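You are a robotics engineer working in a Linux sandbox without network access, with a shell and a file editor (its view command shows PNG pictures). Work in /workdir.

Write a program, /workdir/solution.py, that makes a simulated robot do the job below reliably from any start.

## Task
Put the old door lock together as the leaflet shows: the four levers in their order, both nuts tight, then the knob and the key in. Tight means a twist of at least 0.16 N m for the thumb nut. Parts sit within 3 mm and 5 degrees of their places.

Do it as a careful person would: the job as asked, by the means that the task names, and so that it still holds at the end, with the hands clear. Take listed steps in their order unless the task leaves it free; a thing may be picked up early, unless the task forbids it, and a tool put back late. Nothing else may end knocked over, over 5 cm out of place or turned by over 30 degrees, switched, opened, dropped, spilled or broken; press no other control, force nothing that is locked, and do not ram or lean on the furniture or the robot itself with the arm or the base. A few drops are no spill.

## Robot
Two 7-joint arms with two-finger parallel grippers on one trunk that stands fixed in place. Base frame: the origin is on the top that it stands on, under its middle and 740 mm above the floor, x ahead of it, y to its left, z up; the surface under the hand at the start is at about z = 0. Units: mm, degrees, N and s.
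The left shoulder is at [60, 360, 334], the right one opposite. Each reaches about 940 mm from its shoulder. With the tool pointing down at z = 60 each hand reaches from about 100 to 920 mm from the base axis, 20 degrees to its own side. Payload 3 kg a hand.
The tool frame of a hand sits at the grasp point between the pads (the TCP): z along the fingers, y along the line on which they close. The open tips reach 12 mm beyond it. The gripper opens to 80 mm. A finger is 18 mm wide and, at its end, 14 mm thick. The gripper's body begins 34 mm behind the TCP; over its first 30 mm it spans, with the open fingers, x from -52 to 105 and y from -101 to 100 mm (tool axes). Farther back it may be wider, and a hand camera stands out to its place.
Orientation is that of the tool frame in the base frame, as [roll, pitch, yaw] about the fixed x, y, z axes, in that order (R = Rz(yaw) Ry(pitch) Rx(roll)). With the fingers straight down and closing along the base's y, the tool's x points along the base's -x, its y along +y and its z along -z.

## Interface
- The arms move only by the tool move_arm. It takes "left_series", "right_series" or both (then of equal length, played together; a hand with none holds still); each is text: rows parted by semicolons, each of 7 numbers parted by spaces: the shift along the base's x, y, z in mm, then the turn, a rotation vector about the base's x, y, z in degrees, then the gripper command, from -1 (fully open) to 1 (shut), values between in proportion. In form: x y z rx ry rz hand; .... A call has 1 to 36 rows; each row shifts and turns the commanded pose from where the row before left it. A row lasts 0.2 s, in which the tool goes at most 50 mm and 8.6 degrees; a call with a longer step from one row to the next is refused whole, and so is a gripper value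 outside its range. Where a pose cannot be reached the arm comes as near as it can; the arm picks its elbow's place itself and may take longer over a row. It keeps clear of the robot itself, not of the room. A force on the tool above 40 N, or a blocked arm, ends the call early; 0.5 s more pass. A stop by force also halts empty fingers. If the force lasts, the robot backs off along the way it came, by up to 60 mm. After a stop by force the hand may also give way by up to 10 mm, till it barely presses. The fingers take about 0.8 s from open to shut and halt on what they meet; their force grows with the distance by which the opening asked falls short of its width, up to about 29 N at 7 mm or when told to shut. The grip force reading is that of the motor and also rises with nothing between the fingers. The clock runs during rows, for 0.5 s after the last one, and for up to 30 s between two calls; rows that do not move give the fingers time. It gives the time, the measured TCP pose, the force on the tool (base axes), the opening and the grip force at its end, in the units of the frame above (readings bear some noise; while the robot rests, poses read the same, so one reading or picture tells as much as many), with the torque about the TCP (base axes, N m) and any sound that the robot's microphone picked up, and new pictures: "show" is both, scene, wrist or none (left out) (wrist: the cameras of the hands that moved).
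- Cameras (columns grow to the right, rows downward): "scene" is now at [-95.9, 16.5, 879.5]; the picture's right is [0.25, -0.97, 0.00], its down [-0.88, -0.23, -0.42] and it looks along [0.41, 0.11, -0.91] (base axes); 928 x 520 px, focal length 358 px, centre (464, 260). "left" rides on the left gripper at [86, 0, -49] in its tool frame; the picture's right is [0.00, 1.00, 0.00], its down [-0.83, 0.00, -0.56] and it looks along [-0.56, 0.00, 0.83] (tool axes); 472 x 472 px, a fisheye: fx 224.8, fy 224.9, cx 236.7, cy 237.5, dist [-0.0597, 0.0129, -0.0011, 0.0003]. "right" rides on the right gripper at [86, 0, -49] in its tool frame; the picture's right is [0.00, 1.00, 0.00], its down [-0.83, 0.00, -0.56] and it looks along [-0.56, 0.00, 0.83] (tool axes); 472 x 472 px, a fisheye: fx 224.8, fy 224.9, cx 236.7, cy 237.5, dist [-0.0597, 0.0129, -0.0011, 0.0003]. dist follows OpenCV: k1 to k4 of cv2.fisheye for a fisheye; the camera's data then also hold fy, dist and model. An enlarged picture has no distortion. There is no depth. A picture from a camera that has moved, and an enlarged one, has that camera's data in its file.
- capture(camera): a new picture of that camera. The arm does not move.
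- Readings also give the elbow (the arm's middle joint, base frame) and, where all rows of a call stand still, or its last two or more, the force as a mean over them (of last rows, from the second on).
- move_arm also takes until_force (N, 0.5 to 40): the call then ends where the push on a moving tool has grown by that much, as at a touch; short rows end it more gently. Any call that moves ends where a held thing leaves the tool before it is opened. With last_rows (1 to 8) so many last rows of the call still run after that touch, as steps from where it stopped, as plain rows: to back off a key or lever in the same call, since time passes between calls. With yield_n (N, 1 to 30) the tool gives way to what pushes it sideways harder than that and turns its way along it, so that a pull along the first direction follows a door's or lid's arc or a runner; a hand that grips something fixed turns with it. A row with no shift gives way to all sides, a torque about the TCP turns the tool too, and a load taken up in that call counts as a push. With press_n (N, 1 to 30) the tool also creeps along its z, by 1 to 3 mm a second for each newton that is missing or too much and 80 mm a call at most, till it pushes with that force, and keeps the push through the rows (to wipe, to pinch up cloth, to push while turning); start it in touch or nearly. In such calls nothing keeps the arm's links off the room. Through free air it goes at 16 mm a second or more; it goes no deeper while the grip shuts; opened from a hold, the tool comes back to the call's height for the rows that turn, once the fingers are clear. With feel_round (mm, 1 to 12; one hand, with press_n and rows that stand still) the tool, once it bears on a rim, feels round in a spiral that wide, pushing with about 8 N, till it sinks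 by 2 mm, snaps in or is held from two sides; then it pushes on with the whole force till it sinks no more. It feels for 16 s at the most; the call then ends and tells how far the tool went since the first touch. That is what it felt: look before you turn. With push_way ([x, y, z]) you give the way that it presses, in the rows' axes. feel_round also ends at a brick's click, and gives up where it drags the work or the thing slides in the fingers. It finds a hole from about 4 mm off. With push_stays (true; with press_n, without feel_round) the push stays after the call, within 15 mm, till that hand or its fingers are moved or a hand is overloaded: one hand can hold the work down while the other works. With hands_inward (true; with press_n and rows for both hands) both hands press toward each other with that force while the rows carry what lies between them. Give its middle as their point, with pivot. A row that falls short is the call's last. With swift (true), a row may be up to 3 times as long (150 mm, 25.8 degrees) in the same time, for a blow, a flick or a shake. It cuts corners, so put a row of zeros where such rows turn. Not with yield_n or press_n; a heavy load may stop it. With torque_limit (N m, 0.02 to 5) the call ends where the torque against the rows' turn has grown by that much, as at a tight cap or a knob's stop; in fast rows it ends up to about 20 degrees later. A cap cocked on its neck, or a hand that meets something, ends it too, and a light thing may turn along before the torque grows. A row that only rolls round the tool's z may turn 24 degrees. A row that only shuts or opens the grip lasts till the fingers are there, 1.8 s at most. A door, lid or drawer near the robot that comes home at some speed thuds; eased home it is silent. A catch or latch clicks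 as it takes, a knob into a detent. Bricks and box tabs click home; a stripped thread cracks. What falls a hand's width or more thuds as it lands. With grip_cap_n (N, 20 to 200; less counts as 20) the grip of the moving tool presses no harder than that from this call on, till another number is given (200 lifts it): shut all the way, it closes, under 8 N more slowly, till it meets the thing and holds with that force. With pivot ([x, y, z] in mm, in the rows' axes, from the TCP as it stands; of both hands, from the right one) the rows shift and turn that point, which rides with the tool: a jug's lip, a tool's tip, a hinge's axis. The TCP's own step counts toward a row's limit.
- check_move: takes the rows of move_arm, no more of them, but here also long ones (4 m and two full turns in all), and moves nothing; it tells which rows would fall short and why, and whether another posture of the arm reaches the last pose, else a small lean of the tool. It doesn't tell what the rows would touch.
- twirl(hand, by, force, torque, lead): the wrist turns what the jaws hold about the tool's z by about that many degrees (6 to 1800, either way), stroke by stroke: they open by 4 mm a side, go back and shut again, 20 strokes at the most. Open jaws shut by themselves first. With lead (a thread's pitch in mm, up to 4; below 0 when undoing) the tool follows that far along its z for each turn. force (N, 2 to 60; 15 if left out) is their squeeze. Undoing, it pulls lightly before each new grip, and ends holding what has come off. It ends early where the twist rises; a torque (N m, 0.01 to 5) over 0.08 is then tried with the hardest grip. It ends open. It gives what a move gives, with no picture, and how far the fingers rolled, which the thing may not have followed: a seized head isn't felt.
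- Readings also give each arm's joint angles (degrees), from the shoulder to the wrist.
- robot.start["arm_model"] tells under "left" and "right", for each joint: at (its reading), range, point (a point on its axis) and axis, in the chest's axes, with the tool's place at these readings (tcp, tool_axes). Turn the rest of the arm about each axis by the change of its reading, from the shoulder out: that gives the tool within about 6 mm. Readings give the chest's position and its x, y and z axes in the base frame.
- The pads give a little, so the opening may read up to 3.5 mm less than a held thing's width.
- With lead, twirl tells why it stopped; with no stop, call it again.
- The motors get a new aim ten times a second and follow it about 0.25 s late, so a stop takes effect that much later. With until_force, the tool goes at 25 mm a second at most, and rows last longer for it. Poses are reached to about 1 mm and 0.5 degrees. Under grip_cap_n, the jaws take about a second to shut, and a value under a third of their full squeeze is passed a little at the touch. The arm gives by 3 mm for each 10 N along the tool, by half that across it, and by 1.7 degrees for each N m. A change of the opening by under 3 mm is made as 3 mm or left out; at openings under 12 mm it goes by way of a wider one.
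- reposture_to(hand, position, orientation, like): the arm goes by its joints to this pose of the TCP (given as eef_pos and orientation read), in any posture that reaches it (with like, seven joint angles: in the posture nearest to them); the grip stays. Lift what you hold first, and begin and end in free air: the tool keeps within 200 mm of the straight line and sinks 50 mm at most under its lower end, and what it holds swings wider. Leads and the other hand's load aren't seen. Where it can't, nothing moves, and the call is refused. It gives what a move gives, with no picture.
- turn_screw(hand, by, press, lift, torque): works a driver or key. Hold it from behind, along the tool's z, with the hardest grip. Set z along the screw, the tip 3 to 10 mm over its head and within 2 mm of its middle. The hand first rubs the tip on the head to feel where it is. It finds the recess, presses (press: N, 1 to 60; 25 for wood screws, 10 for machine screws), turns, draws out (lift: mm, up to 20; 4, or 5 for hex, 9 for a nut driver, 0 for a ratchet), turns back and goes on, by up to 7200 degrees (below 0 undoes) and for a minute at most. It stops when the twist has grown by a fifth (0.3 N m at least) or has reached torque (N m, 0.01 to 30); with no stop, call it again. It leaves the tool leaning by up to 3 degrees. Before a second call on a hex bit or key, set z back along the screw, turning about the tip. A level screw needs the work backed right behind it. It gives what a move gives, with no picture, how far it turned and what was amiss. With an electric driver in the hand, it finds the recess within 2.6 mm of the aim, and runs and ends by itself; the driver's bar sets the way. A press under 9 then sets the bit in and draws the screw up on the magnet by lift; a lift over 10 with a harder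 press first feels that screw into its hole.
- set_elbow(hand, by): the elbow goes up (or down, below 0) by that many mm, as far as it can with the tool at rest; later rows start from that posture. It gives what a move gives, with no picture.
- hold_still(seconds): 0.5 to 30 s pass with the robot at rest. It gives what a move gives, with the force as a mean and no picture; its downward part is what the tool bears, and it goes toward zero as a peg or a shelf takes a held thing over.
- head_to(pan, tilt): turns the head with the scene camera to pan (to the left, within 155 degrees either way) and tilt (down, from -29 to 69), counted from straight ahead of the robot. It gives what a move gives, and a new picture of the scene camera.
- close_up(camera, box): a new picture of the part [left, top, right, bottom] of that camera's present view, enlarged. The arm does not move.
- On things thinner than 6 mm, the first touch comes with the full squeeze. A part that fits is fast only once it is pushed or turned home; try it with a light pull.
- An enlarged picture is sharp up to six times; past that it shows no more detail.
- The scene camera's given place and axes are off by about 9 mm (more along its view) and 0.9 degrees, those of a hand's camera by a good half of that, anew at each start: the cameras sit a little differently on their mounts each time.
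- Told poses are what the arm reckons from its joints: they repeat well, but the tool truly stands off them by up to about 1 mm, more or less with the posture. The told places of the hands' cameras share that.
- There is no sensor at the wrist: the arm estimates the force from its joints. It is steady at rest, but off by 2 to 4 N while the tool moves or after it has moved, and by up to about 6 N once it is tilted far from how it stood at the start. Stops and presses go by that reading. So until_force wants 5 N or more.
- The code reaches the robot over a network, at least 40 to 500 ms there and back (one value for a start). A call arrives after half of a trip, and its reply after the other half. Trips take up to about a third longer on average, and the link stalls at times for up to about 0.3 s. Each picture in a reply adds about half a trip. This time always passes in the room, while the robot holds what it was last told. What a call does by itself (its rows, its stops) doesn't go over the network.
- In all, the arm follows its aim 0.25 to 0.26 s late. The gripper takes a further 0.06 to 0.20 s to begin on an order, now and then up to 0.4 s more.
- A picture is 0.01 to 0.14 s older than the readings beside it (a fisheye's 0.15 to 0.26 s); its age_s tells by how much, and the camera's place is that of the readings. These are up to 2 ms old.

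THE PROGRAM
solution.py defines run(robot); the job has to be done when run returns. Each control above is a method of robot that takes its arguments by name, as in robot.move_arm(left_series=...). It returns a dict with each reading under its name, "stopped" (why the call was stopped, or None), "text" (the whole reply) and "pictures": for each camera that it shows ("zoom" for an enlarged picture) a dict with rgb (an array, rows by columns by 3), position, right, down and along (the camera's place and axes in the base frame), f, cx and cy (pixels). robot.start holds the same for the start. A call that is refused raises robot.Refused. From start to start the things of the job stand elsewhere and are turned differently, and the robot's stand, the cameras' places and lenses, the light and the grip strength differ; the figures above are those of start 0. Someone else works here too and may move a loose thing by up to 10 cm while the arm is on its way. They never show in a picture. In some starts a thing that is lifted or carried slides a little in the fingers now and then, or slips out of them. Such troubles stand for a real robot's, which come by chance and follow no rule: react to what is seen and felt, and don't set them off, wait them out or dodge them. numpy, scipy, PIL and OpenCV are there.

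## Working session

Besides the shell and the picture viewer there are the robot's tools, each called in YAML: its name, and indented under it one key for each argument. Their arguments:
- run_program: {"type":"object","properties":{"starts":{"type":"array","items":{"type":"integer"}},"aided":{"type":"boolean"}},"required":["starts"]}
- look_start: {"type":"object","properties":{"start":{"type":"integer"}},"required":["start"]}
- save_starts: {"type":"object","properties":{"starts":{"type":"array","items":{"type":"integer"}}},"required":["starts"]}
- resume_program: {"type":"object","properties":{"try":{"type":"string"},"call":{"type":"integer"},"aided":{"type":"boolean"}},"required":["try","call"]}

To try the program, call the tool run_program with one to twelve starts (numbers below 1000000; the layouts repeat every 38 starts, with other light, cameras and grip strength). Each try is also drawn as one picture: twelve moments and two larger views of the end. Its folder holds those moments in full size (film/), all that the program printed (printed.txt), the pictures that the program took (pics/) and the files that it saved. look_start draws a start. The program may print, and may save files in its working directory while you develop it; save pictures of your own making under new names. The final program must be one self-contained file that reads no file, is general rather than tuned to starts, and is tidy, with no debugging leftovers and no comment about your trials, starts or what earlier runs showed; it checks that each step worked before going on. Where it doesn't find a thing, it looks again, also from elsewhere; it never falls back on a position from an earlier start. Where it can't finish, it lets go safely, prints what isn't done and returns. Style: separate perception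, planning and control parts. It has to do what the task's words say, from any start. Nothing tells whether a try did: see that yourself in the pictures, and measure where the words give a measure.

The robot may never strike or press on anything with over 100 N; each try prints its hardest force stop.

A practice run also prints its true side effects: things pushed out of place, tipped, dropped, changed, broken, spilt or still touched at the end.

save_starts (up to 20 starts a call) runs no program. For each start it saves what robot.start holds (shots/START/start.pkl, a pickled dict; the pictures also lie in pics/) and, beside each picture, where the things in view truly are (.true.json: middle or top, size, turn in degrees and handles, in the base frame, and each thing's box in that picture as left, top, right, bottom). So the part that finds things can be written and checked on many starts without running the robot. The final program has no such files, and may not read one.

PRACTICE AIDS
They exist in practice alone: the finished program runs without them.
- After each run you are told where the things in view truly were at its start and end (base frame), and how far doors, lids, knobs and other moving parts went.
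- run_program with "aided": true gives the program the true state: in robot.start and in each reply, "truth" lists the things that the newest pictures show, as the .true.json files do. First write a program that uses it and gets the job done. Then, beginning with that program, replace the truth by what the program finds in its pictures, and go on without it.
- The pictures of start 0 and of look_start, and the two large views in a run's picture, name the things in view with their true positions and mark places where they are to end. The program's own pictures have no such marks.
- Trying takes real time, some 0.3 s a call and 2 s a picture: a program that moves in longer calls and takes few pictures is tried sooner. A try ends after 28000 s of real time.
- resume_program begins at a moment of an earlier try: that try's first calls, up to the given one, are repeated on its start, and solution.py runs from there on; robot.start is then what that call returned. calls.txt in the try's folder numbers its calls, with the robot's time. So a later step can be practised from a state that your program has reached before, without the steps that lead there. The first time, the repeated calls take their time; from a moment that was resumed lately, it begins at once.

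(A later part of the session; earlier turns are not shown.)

View /tmp/a.png

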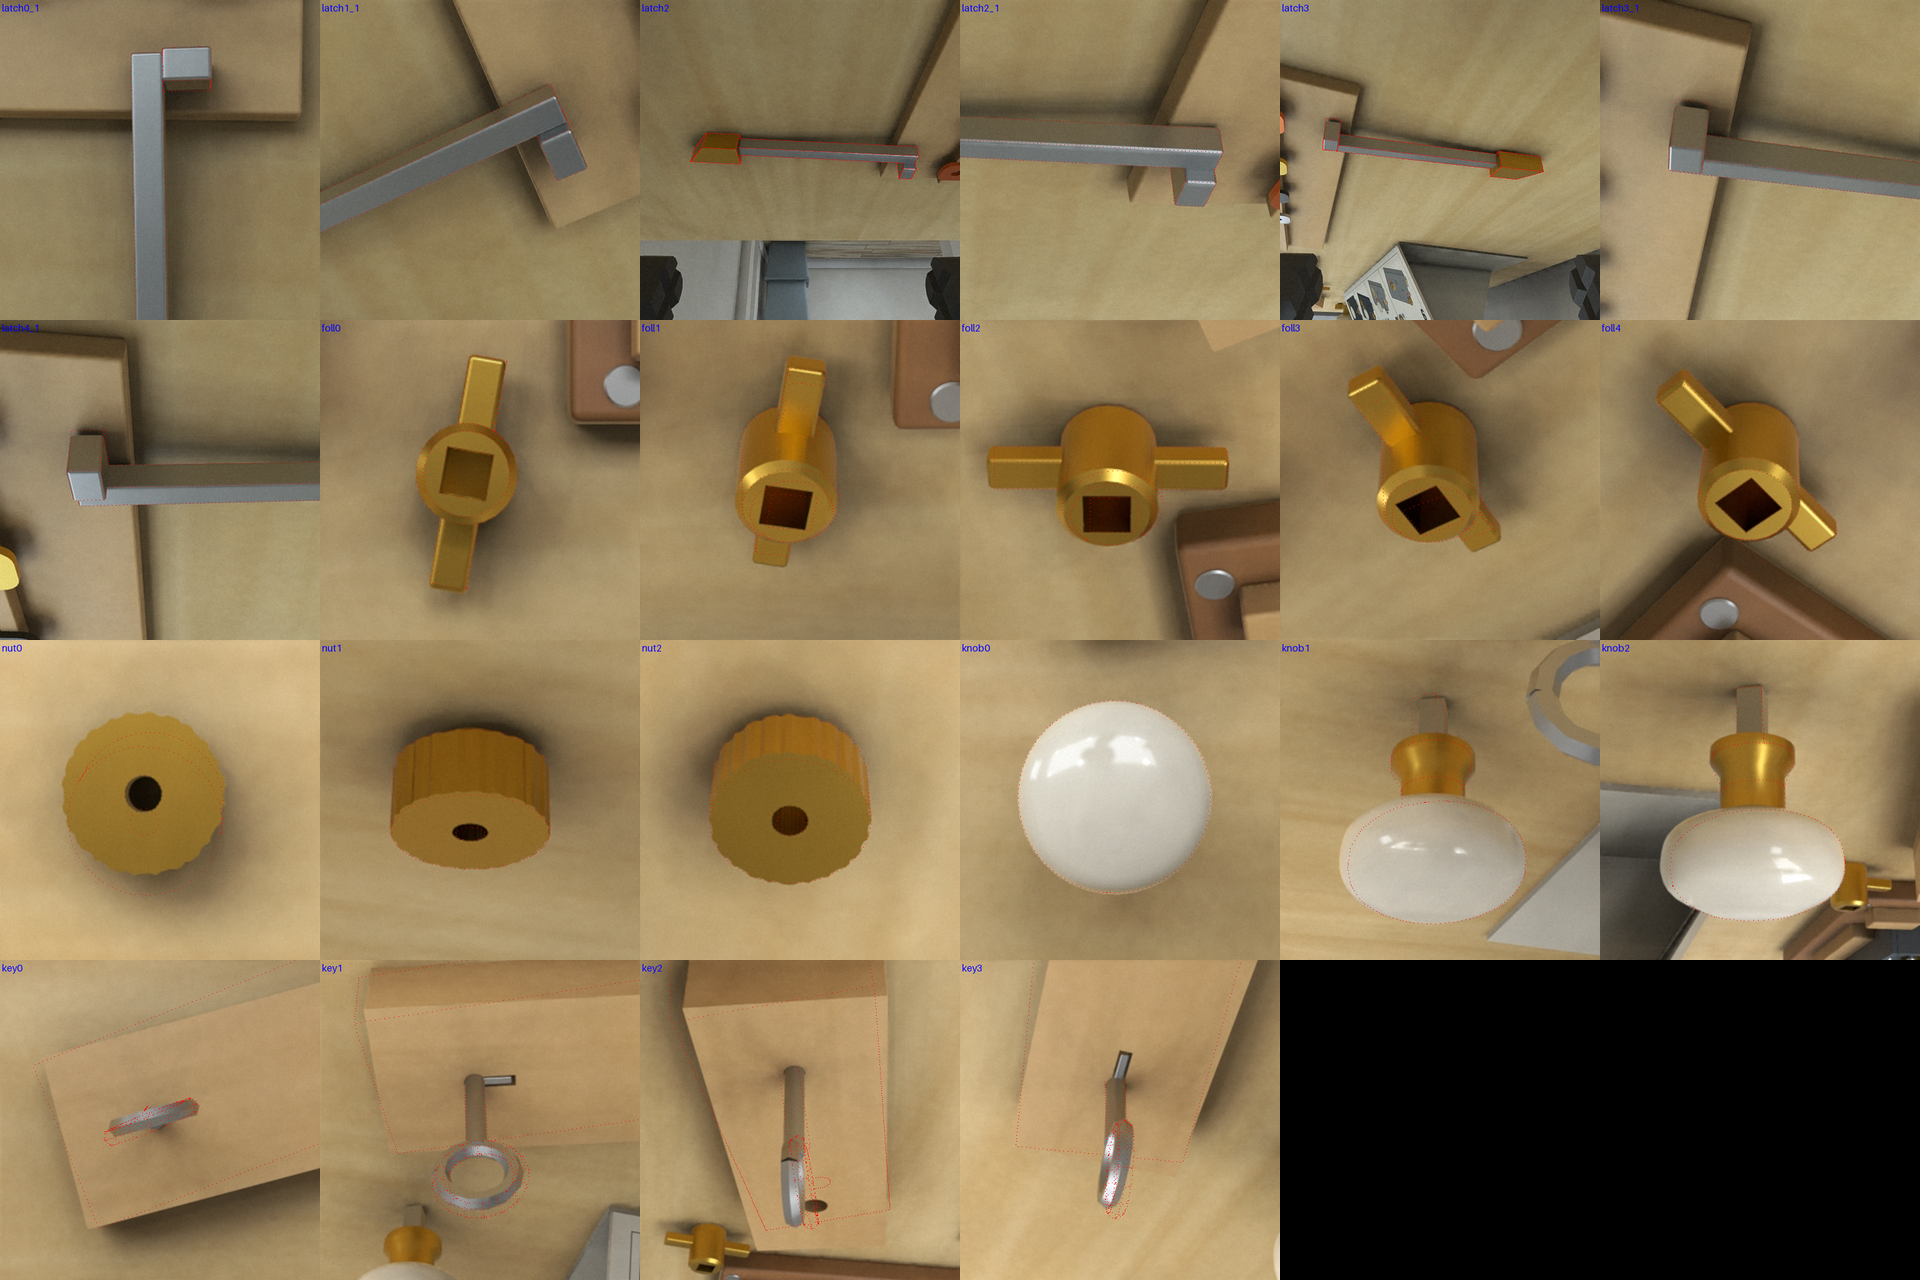

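```bash
cd /workdir; ls; ls runs src; cat src/a_head.py src/b_geo.py
```

```text
devfit.py
exp.py
kin.py
m1.py
m2.py
m3.py
m4.py
mont.py
pics
runs
shots
show.py
solution.py
src
start0
tab.py
xlib.py
runs:
002_start1
004_start0
005_start0
006_start16
007_start2
007_start9
008_start0
008_start1
008_start10
008_start11
008_start2
008_start3
008_start4
008_start5
008_start6
008_start7
008_start8
008_start9
009_start19

src:
a_head.py
b_geo.py
"""Puts the old door lock together as its leaflet shows.

Parts of this file: shapes (what the things look like), perception (where they are),
planning (how an arm can take and bring them), control (moving the robot) and the job.
Lengths are mm and angles degrees; a pose is a 4 x 4 matrix in the base frame.
"""
import itertools

import cv2
import numpy as np
from scipy.spatial import ConvexHull
from scipy.spatial.transform import Rotation


def shift(x=0.0, y=0.0, z=0.0):
    pose = np.eye(4)
    pose[:3, 3] = x, y, z
    return pose


def spin(vector):
    """The pose that turns by a rotation vector, given in degrees."""
    pose = np.eye(4)
    pose[:3, :3] = Rotation.from_rotvec(np.radians(vector)).as_matrix()
    return pose


def roll(angle):
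    return spin([angle, 0, 0])


def pitch(angle):
    return spin([0, angle, 0])


def yaw(angle):
    return spin([0, 0, angle])


def inverse(pose):
    return np.linalg.inv(pose)


def carry(pose, points):
    """Points moved by one pose, or by each of a stack of poses."""
    moved = np.atleast_2d(points) @ np.swapaxes(pose[..., :3, :3], -1, -2) + pose[..., None, :3, 3]
    return moved[..., 0, :] if np.ndim(points) == 1 else moved


def nudged(pose, step):
    """The pose shifted by step[:3] and turned about its own origin by step[3:], in base axes."""
    result = spin(step[3:]) @ pose
    result[:3, 3] = pose[:3, 3] + step[:3]
    return result


def step_between(start, end):
    """The step that nudged() needs to bring start to end."""
    turn = Rotation.from_matrix(end[:3, :3] @ start[:3, :3].T).as_rotvec()
    return np.concatenate([end[:3, 3] - start[:3, 3], np.degrees(turn)])


def heading(pose):
    return np.degrees(np.arctan2(pose[1, 0], pose[0, 0]))


def lean(pose):
    """How far the pose's z stands from upright."""
    return np.degrees(np.arccos(np.clip(pose[2, 2], -1, 1)))


def norm(vectors):
    return np.linalg.norm(vectors, axis=-1)


# ---------------------------------------------------------------------------------------------
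# Shapes
# ---------------------------------------------------------------------------------------------

class Solid:
    """A convex piece of one material."""

    def __init__(self, points, material):
        points = np.asarray(points, float)
        hull = ConvexHull(points)
        self.material = material
        self.corners = points[hull.vertices]
        self.planes = np.unique(np.round(hull.equations, 5) + 0.0, axis=0)
        self.triangles = points[hull.simplices]
        self.normals = hull.equations[:, :3]
        self.edges = [(*points[np.delete(hull.simplices[i], k)], self.normals[i], self.normals[j])
                      for i, others in enumerate(hull.neighbors) for k, j in enumerate(others)
                      if j > i and self.normals[i] @ self.normals[j] < 0.9999]

    def distance(self, points):
        """How far points lie outside; below zero they lie inside."""
        return (points @ self.planes[:, :3].T + self.planes[:, 3]).max(-1)

    def hides(self, points, eye):
        outside = points @ self.planes[:, :3].T + self.planes[:, 3] + 0.2
        rate = (eye - points) @ self.planes[:, :3].T
        crossing = -outside / np.where(np.abs(rate) < 1e-9, 1e-9, rate)
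        entry = np.where(rate <= -1e-9, crossing, 0).max(1)
        leave = np.where(rate > -1e-9, crossing, 1).min(1)
        return np.maximum(entry, 0) < np.minimum(leave, 1)


def circle(x, y, radius, sides=24):
    angles = np.arange(sides) * 2 * np.pi / sides
    return np.column_stack([x + radius * np.cos(angles), y + radius * np.sin(angles)])


def rectangle(x0, x1, y0, y1):
    return np.array([(x0, y0), (x1, y0), (x1, y1), (x0, y1)], float)


def rounded(x0, x1, y0, y1, radius):
    centres = rectangle(x0 + radius, x1 - radius, y0 + radius, y1 - radius)
    return np.concatenate([circle(x, y, radius, 16) for x, y in centres])


def raised(outline, z):
    return np.column_stack([outline, np.full(len(outline), float(z))])


def prism(outline, z0, z1, material):
    return Solid(np.concatenate([raised(outline, z0), raised(outline, z1)]), material)


def block(x0, x1, y0, y1, z0, z1, material):
    return prism(rectangle(x0, x1, y0, y1), z0, z1, material)


def lathed(x, y, profile, material, sides=24):
    """A round piece about an upright axis; the profile lists (radius, z)."""
    return Solid(np.concatenate([raised(circle(x, y, r, sides), z) for r, z in profile]), material)


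class Shape:
    """A thing made of solids, with holes (anticlockwise outline, z of the rim, +1 up or -1 down).

    It holds points along its edges and points on its faces, to compare with pictures."""

    def __init__(self, solids, holes=(), spacing=2.0):
        self.solids = solids
        self.corners = np.concatenate([solid.corners for solid in solids])
        self.middle = (self.corners.min(0) + self.corners.max(0)) / 2
        self.radius = norm(self.corners - self.middle).max()
        self._sample_edges(holes, spacing)
        self._sample_faces(holes, 1.3 * spacing)

    def _sample_edges(self, holes, spacing):
        edges = [(*edge, solid.material) for solid in self.solids for edge in solid.edges]
        for outline, z, facing in holes:
            rim = raised(np.asarray(outline, float), z)
            material = min(self.solids, key=lambda solid: solid.distance(rim).mean()).material
            for a, b in zip(rim, np.roll(rim, -1, 0)):
                wall = np.cross([0, 0, 1], b - a) / norm(b - a)
                edges.append((a, b, np.array([0, 0, facing]), wall, material))
        rim_start = sum(len(solid.edges) for solid in self.solids)
        rows = []
        for k, (a, b, first, second, material) in enumerate(edges):
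            count = int(np.ceil(norm(b - a) / spacing))
            rows += [(a + (b - a) * (i + 0.5) / count, (b - a) / norm(b - a), first, second,
                      norm(b - a) / count / spacing, k >= rim_start, material) for i in range(count)]
        columns = [np.array(column) for column in zip(*rows)]
        keep = self.distance(columns[0] + 0.2 * (columns[2] + columns[3]) * ~columns[5][:, None]) > -0.05
        (self.points, self.tangents, self.first, self.second, self.shares, self.rims,
         self.materials) = (column[keep] for column in columns)
        self.sharp = np.sum(self.first * self.second, 1) < 0.8

    def _sample_faces(self, holes, spacing):
        random = np.random.default_rng(0)
        points, normals, materials = [], [], []
        for solid in self.solids:
            a, b, c = solid.triangles.transpose(1, 0, 2)
            filled = np.cumsum(norm(np.cross(b - a, c - a)) / 2 / spacing ** 2)
            which = np.searchsorted(filled, np.arange(0.5, filled[-1]))
            weights = random.dirichlet([1, 1, 1], len(which))
            points.append(np.einsum('ij,ijk->ik', weights, solid.triangles[which]))
            normals.append(solid.normals[which])
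            materials += [solid.material] * len(which)
        points, normals = np.concatenate(points), np.concatenate(normals)
        keep = self.distance(points + 0.3 * normals) > 0.1
        for outline, z, _ in holes:
            contour = np.asarray(outline, np.float32)
            for k in np.flatnonzero(np.abs(points[:, 2] - z) < 0.1):
                keep[k] &= cv2.pointPolygonTest(contour, tuple(points[k, :2]), False) < 0
        self.skin, self.skin_normals = points[keep], normals[keep]
        self.skin_materials = np.array(materials)[keep]

    def distance(self, points):
        return np.min([solid.distance(points) for solid in self.solids], 0)

    def hides(self, points, eye):
        return np.any([solid.hides(points, eye) for solid in self.solids], 0)

    def edges_seen(self, eye):
        """Which edge points show from an eye (in the shape's frame), and whether they are outline."""
        sight = eye - self.points
        first, second = np.sum(self.first * sight, 1) > 0, np.sum(self.second * sight, 1) > 0
        outline = first != second
        seen = np.flatnonzero(np.where(self.rims, first, outline | (self.sharp & first & second)))
        seen = seen[~self.hides(self.points[seen], eye)]
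        return seen, outline[seen] | self.rims[seen]

    def skin_seen(self, eye):
        sight = eye - self.skin
        seen = np.flatnonzero(np.sum(self.skin_normals * sight, 1) > 0.25 * norm(sight))
        return seen[~self.hides(self.skin[seen], eye)]
```

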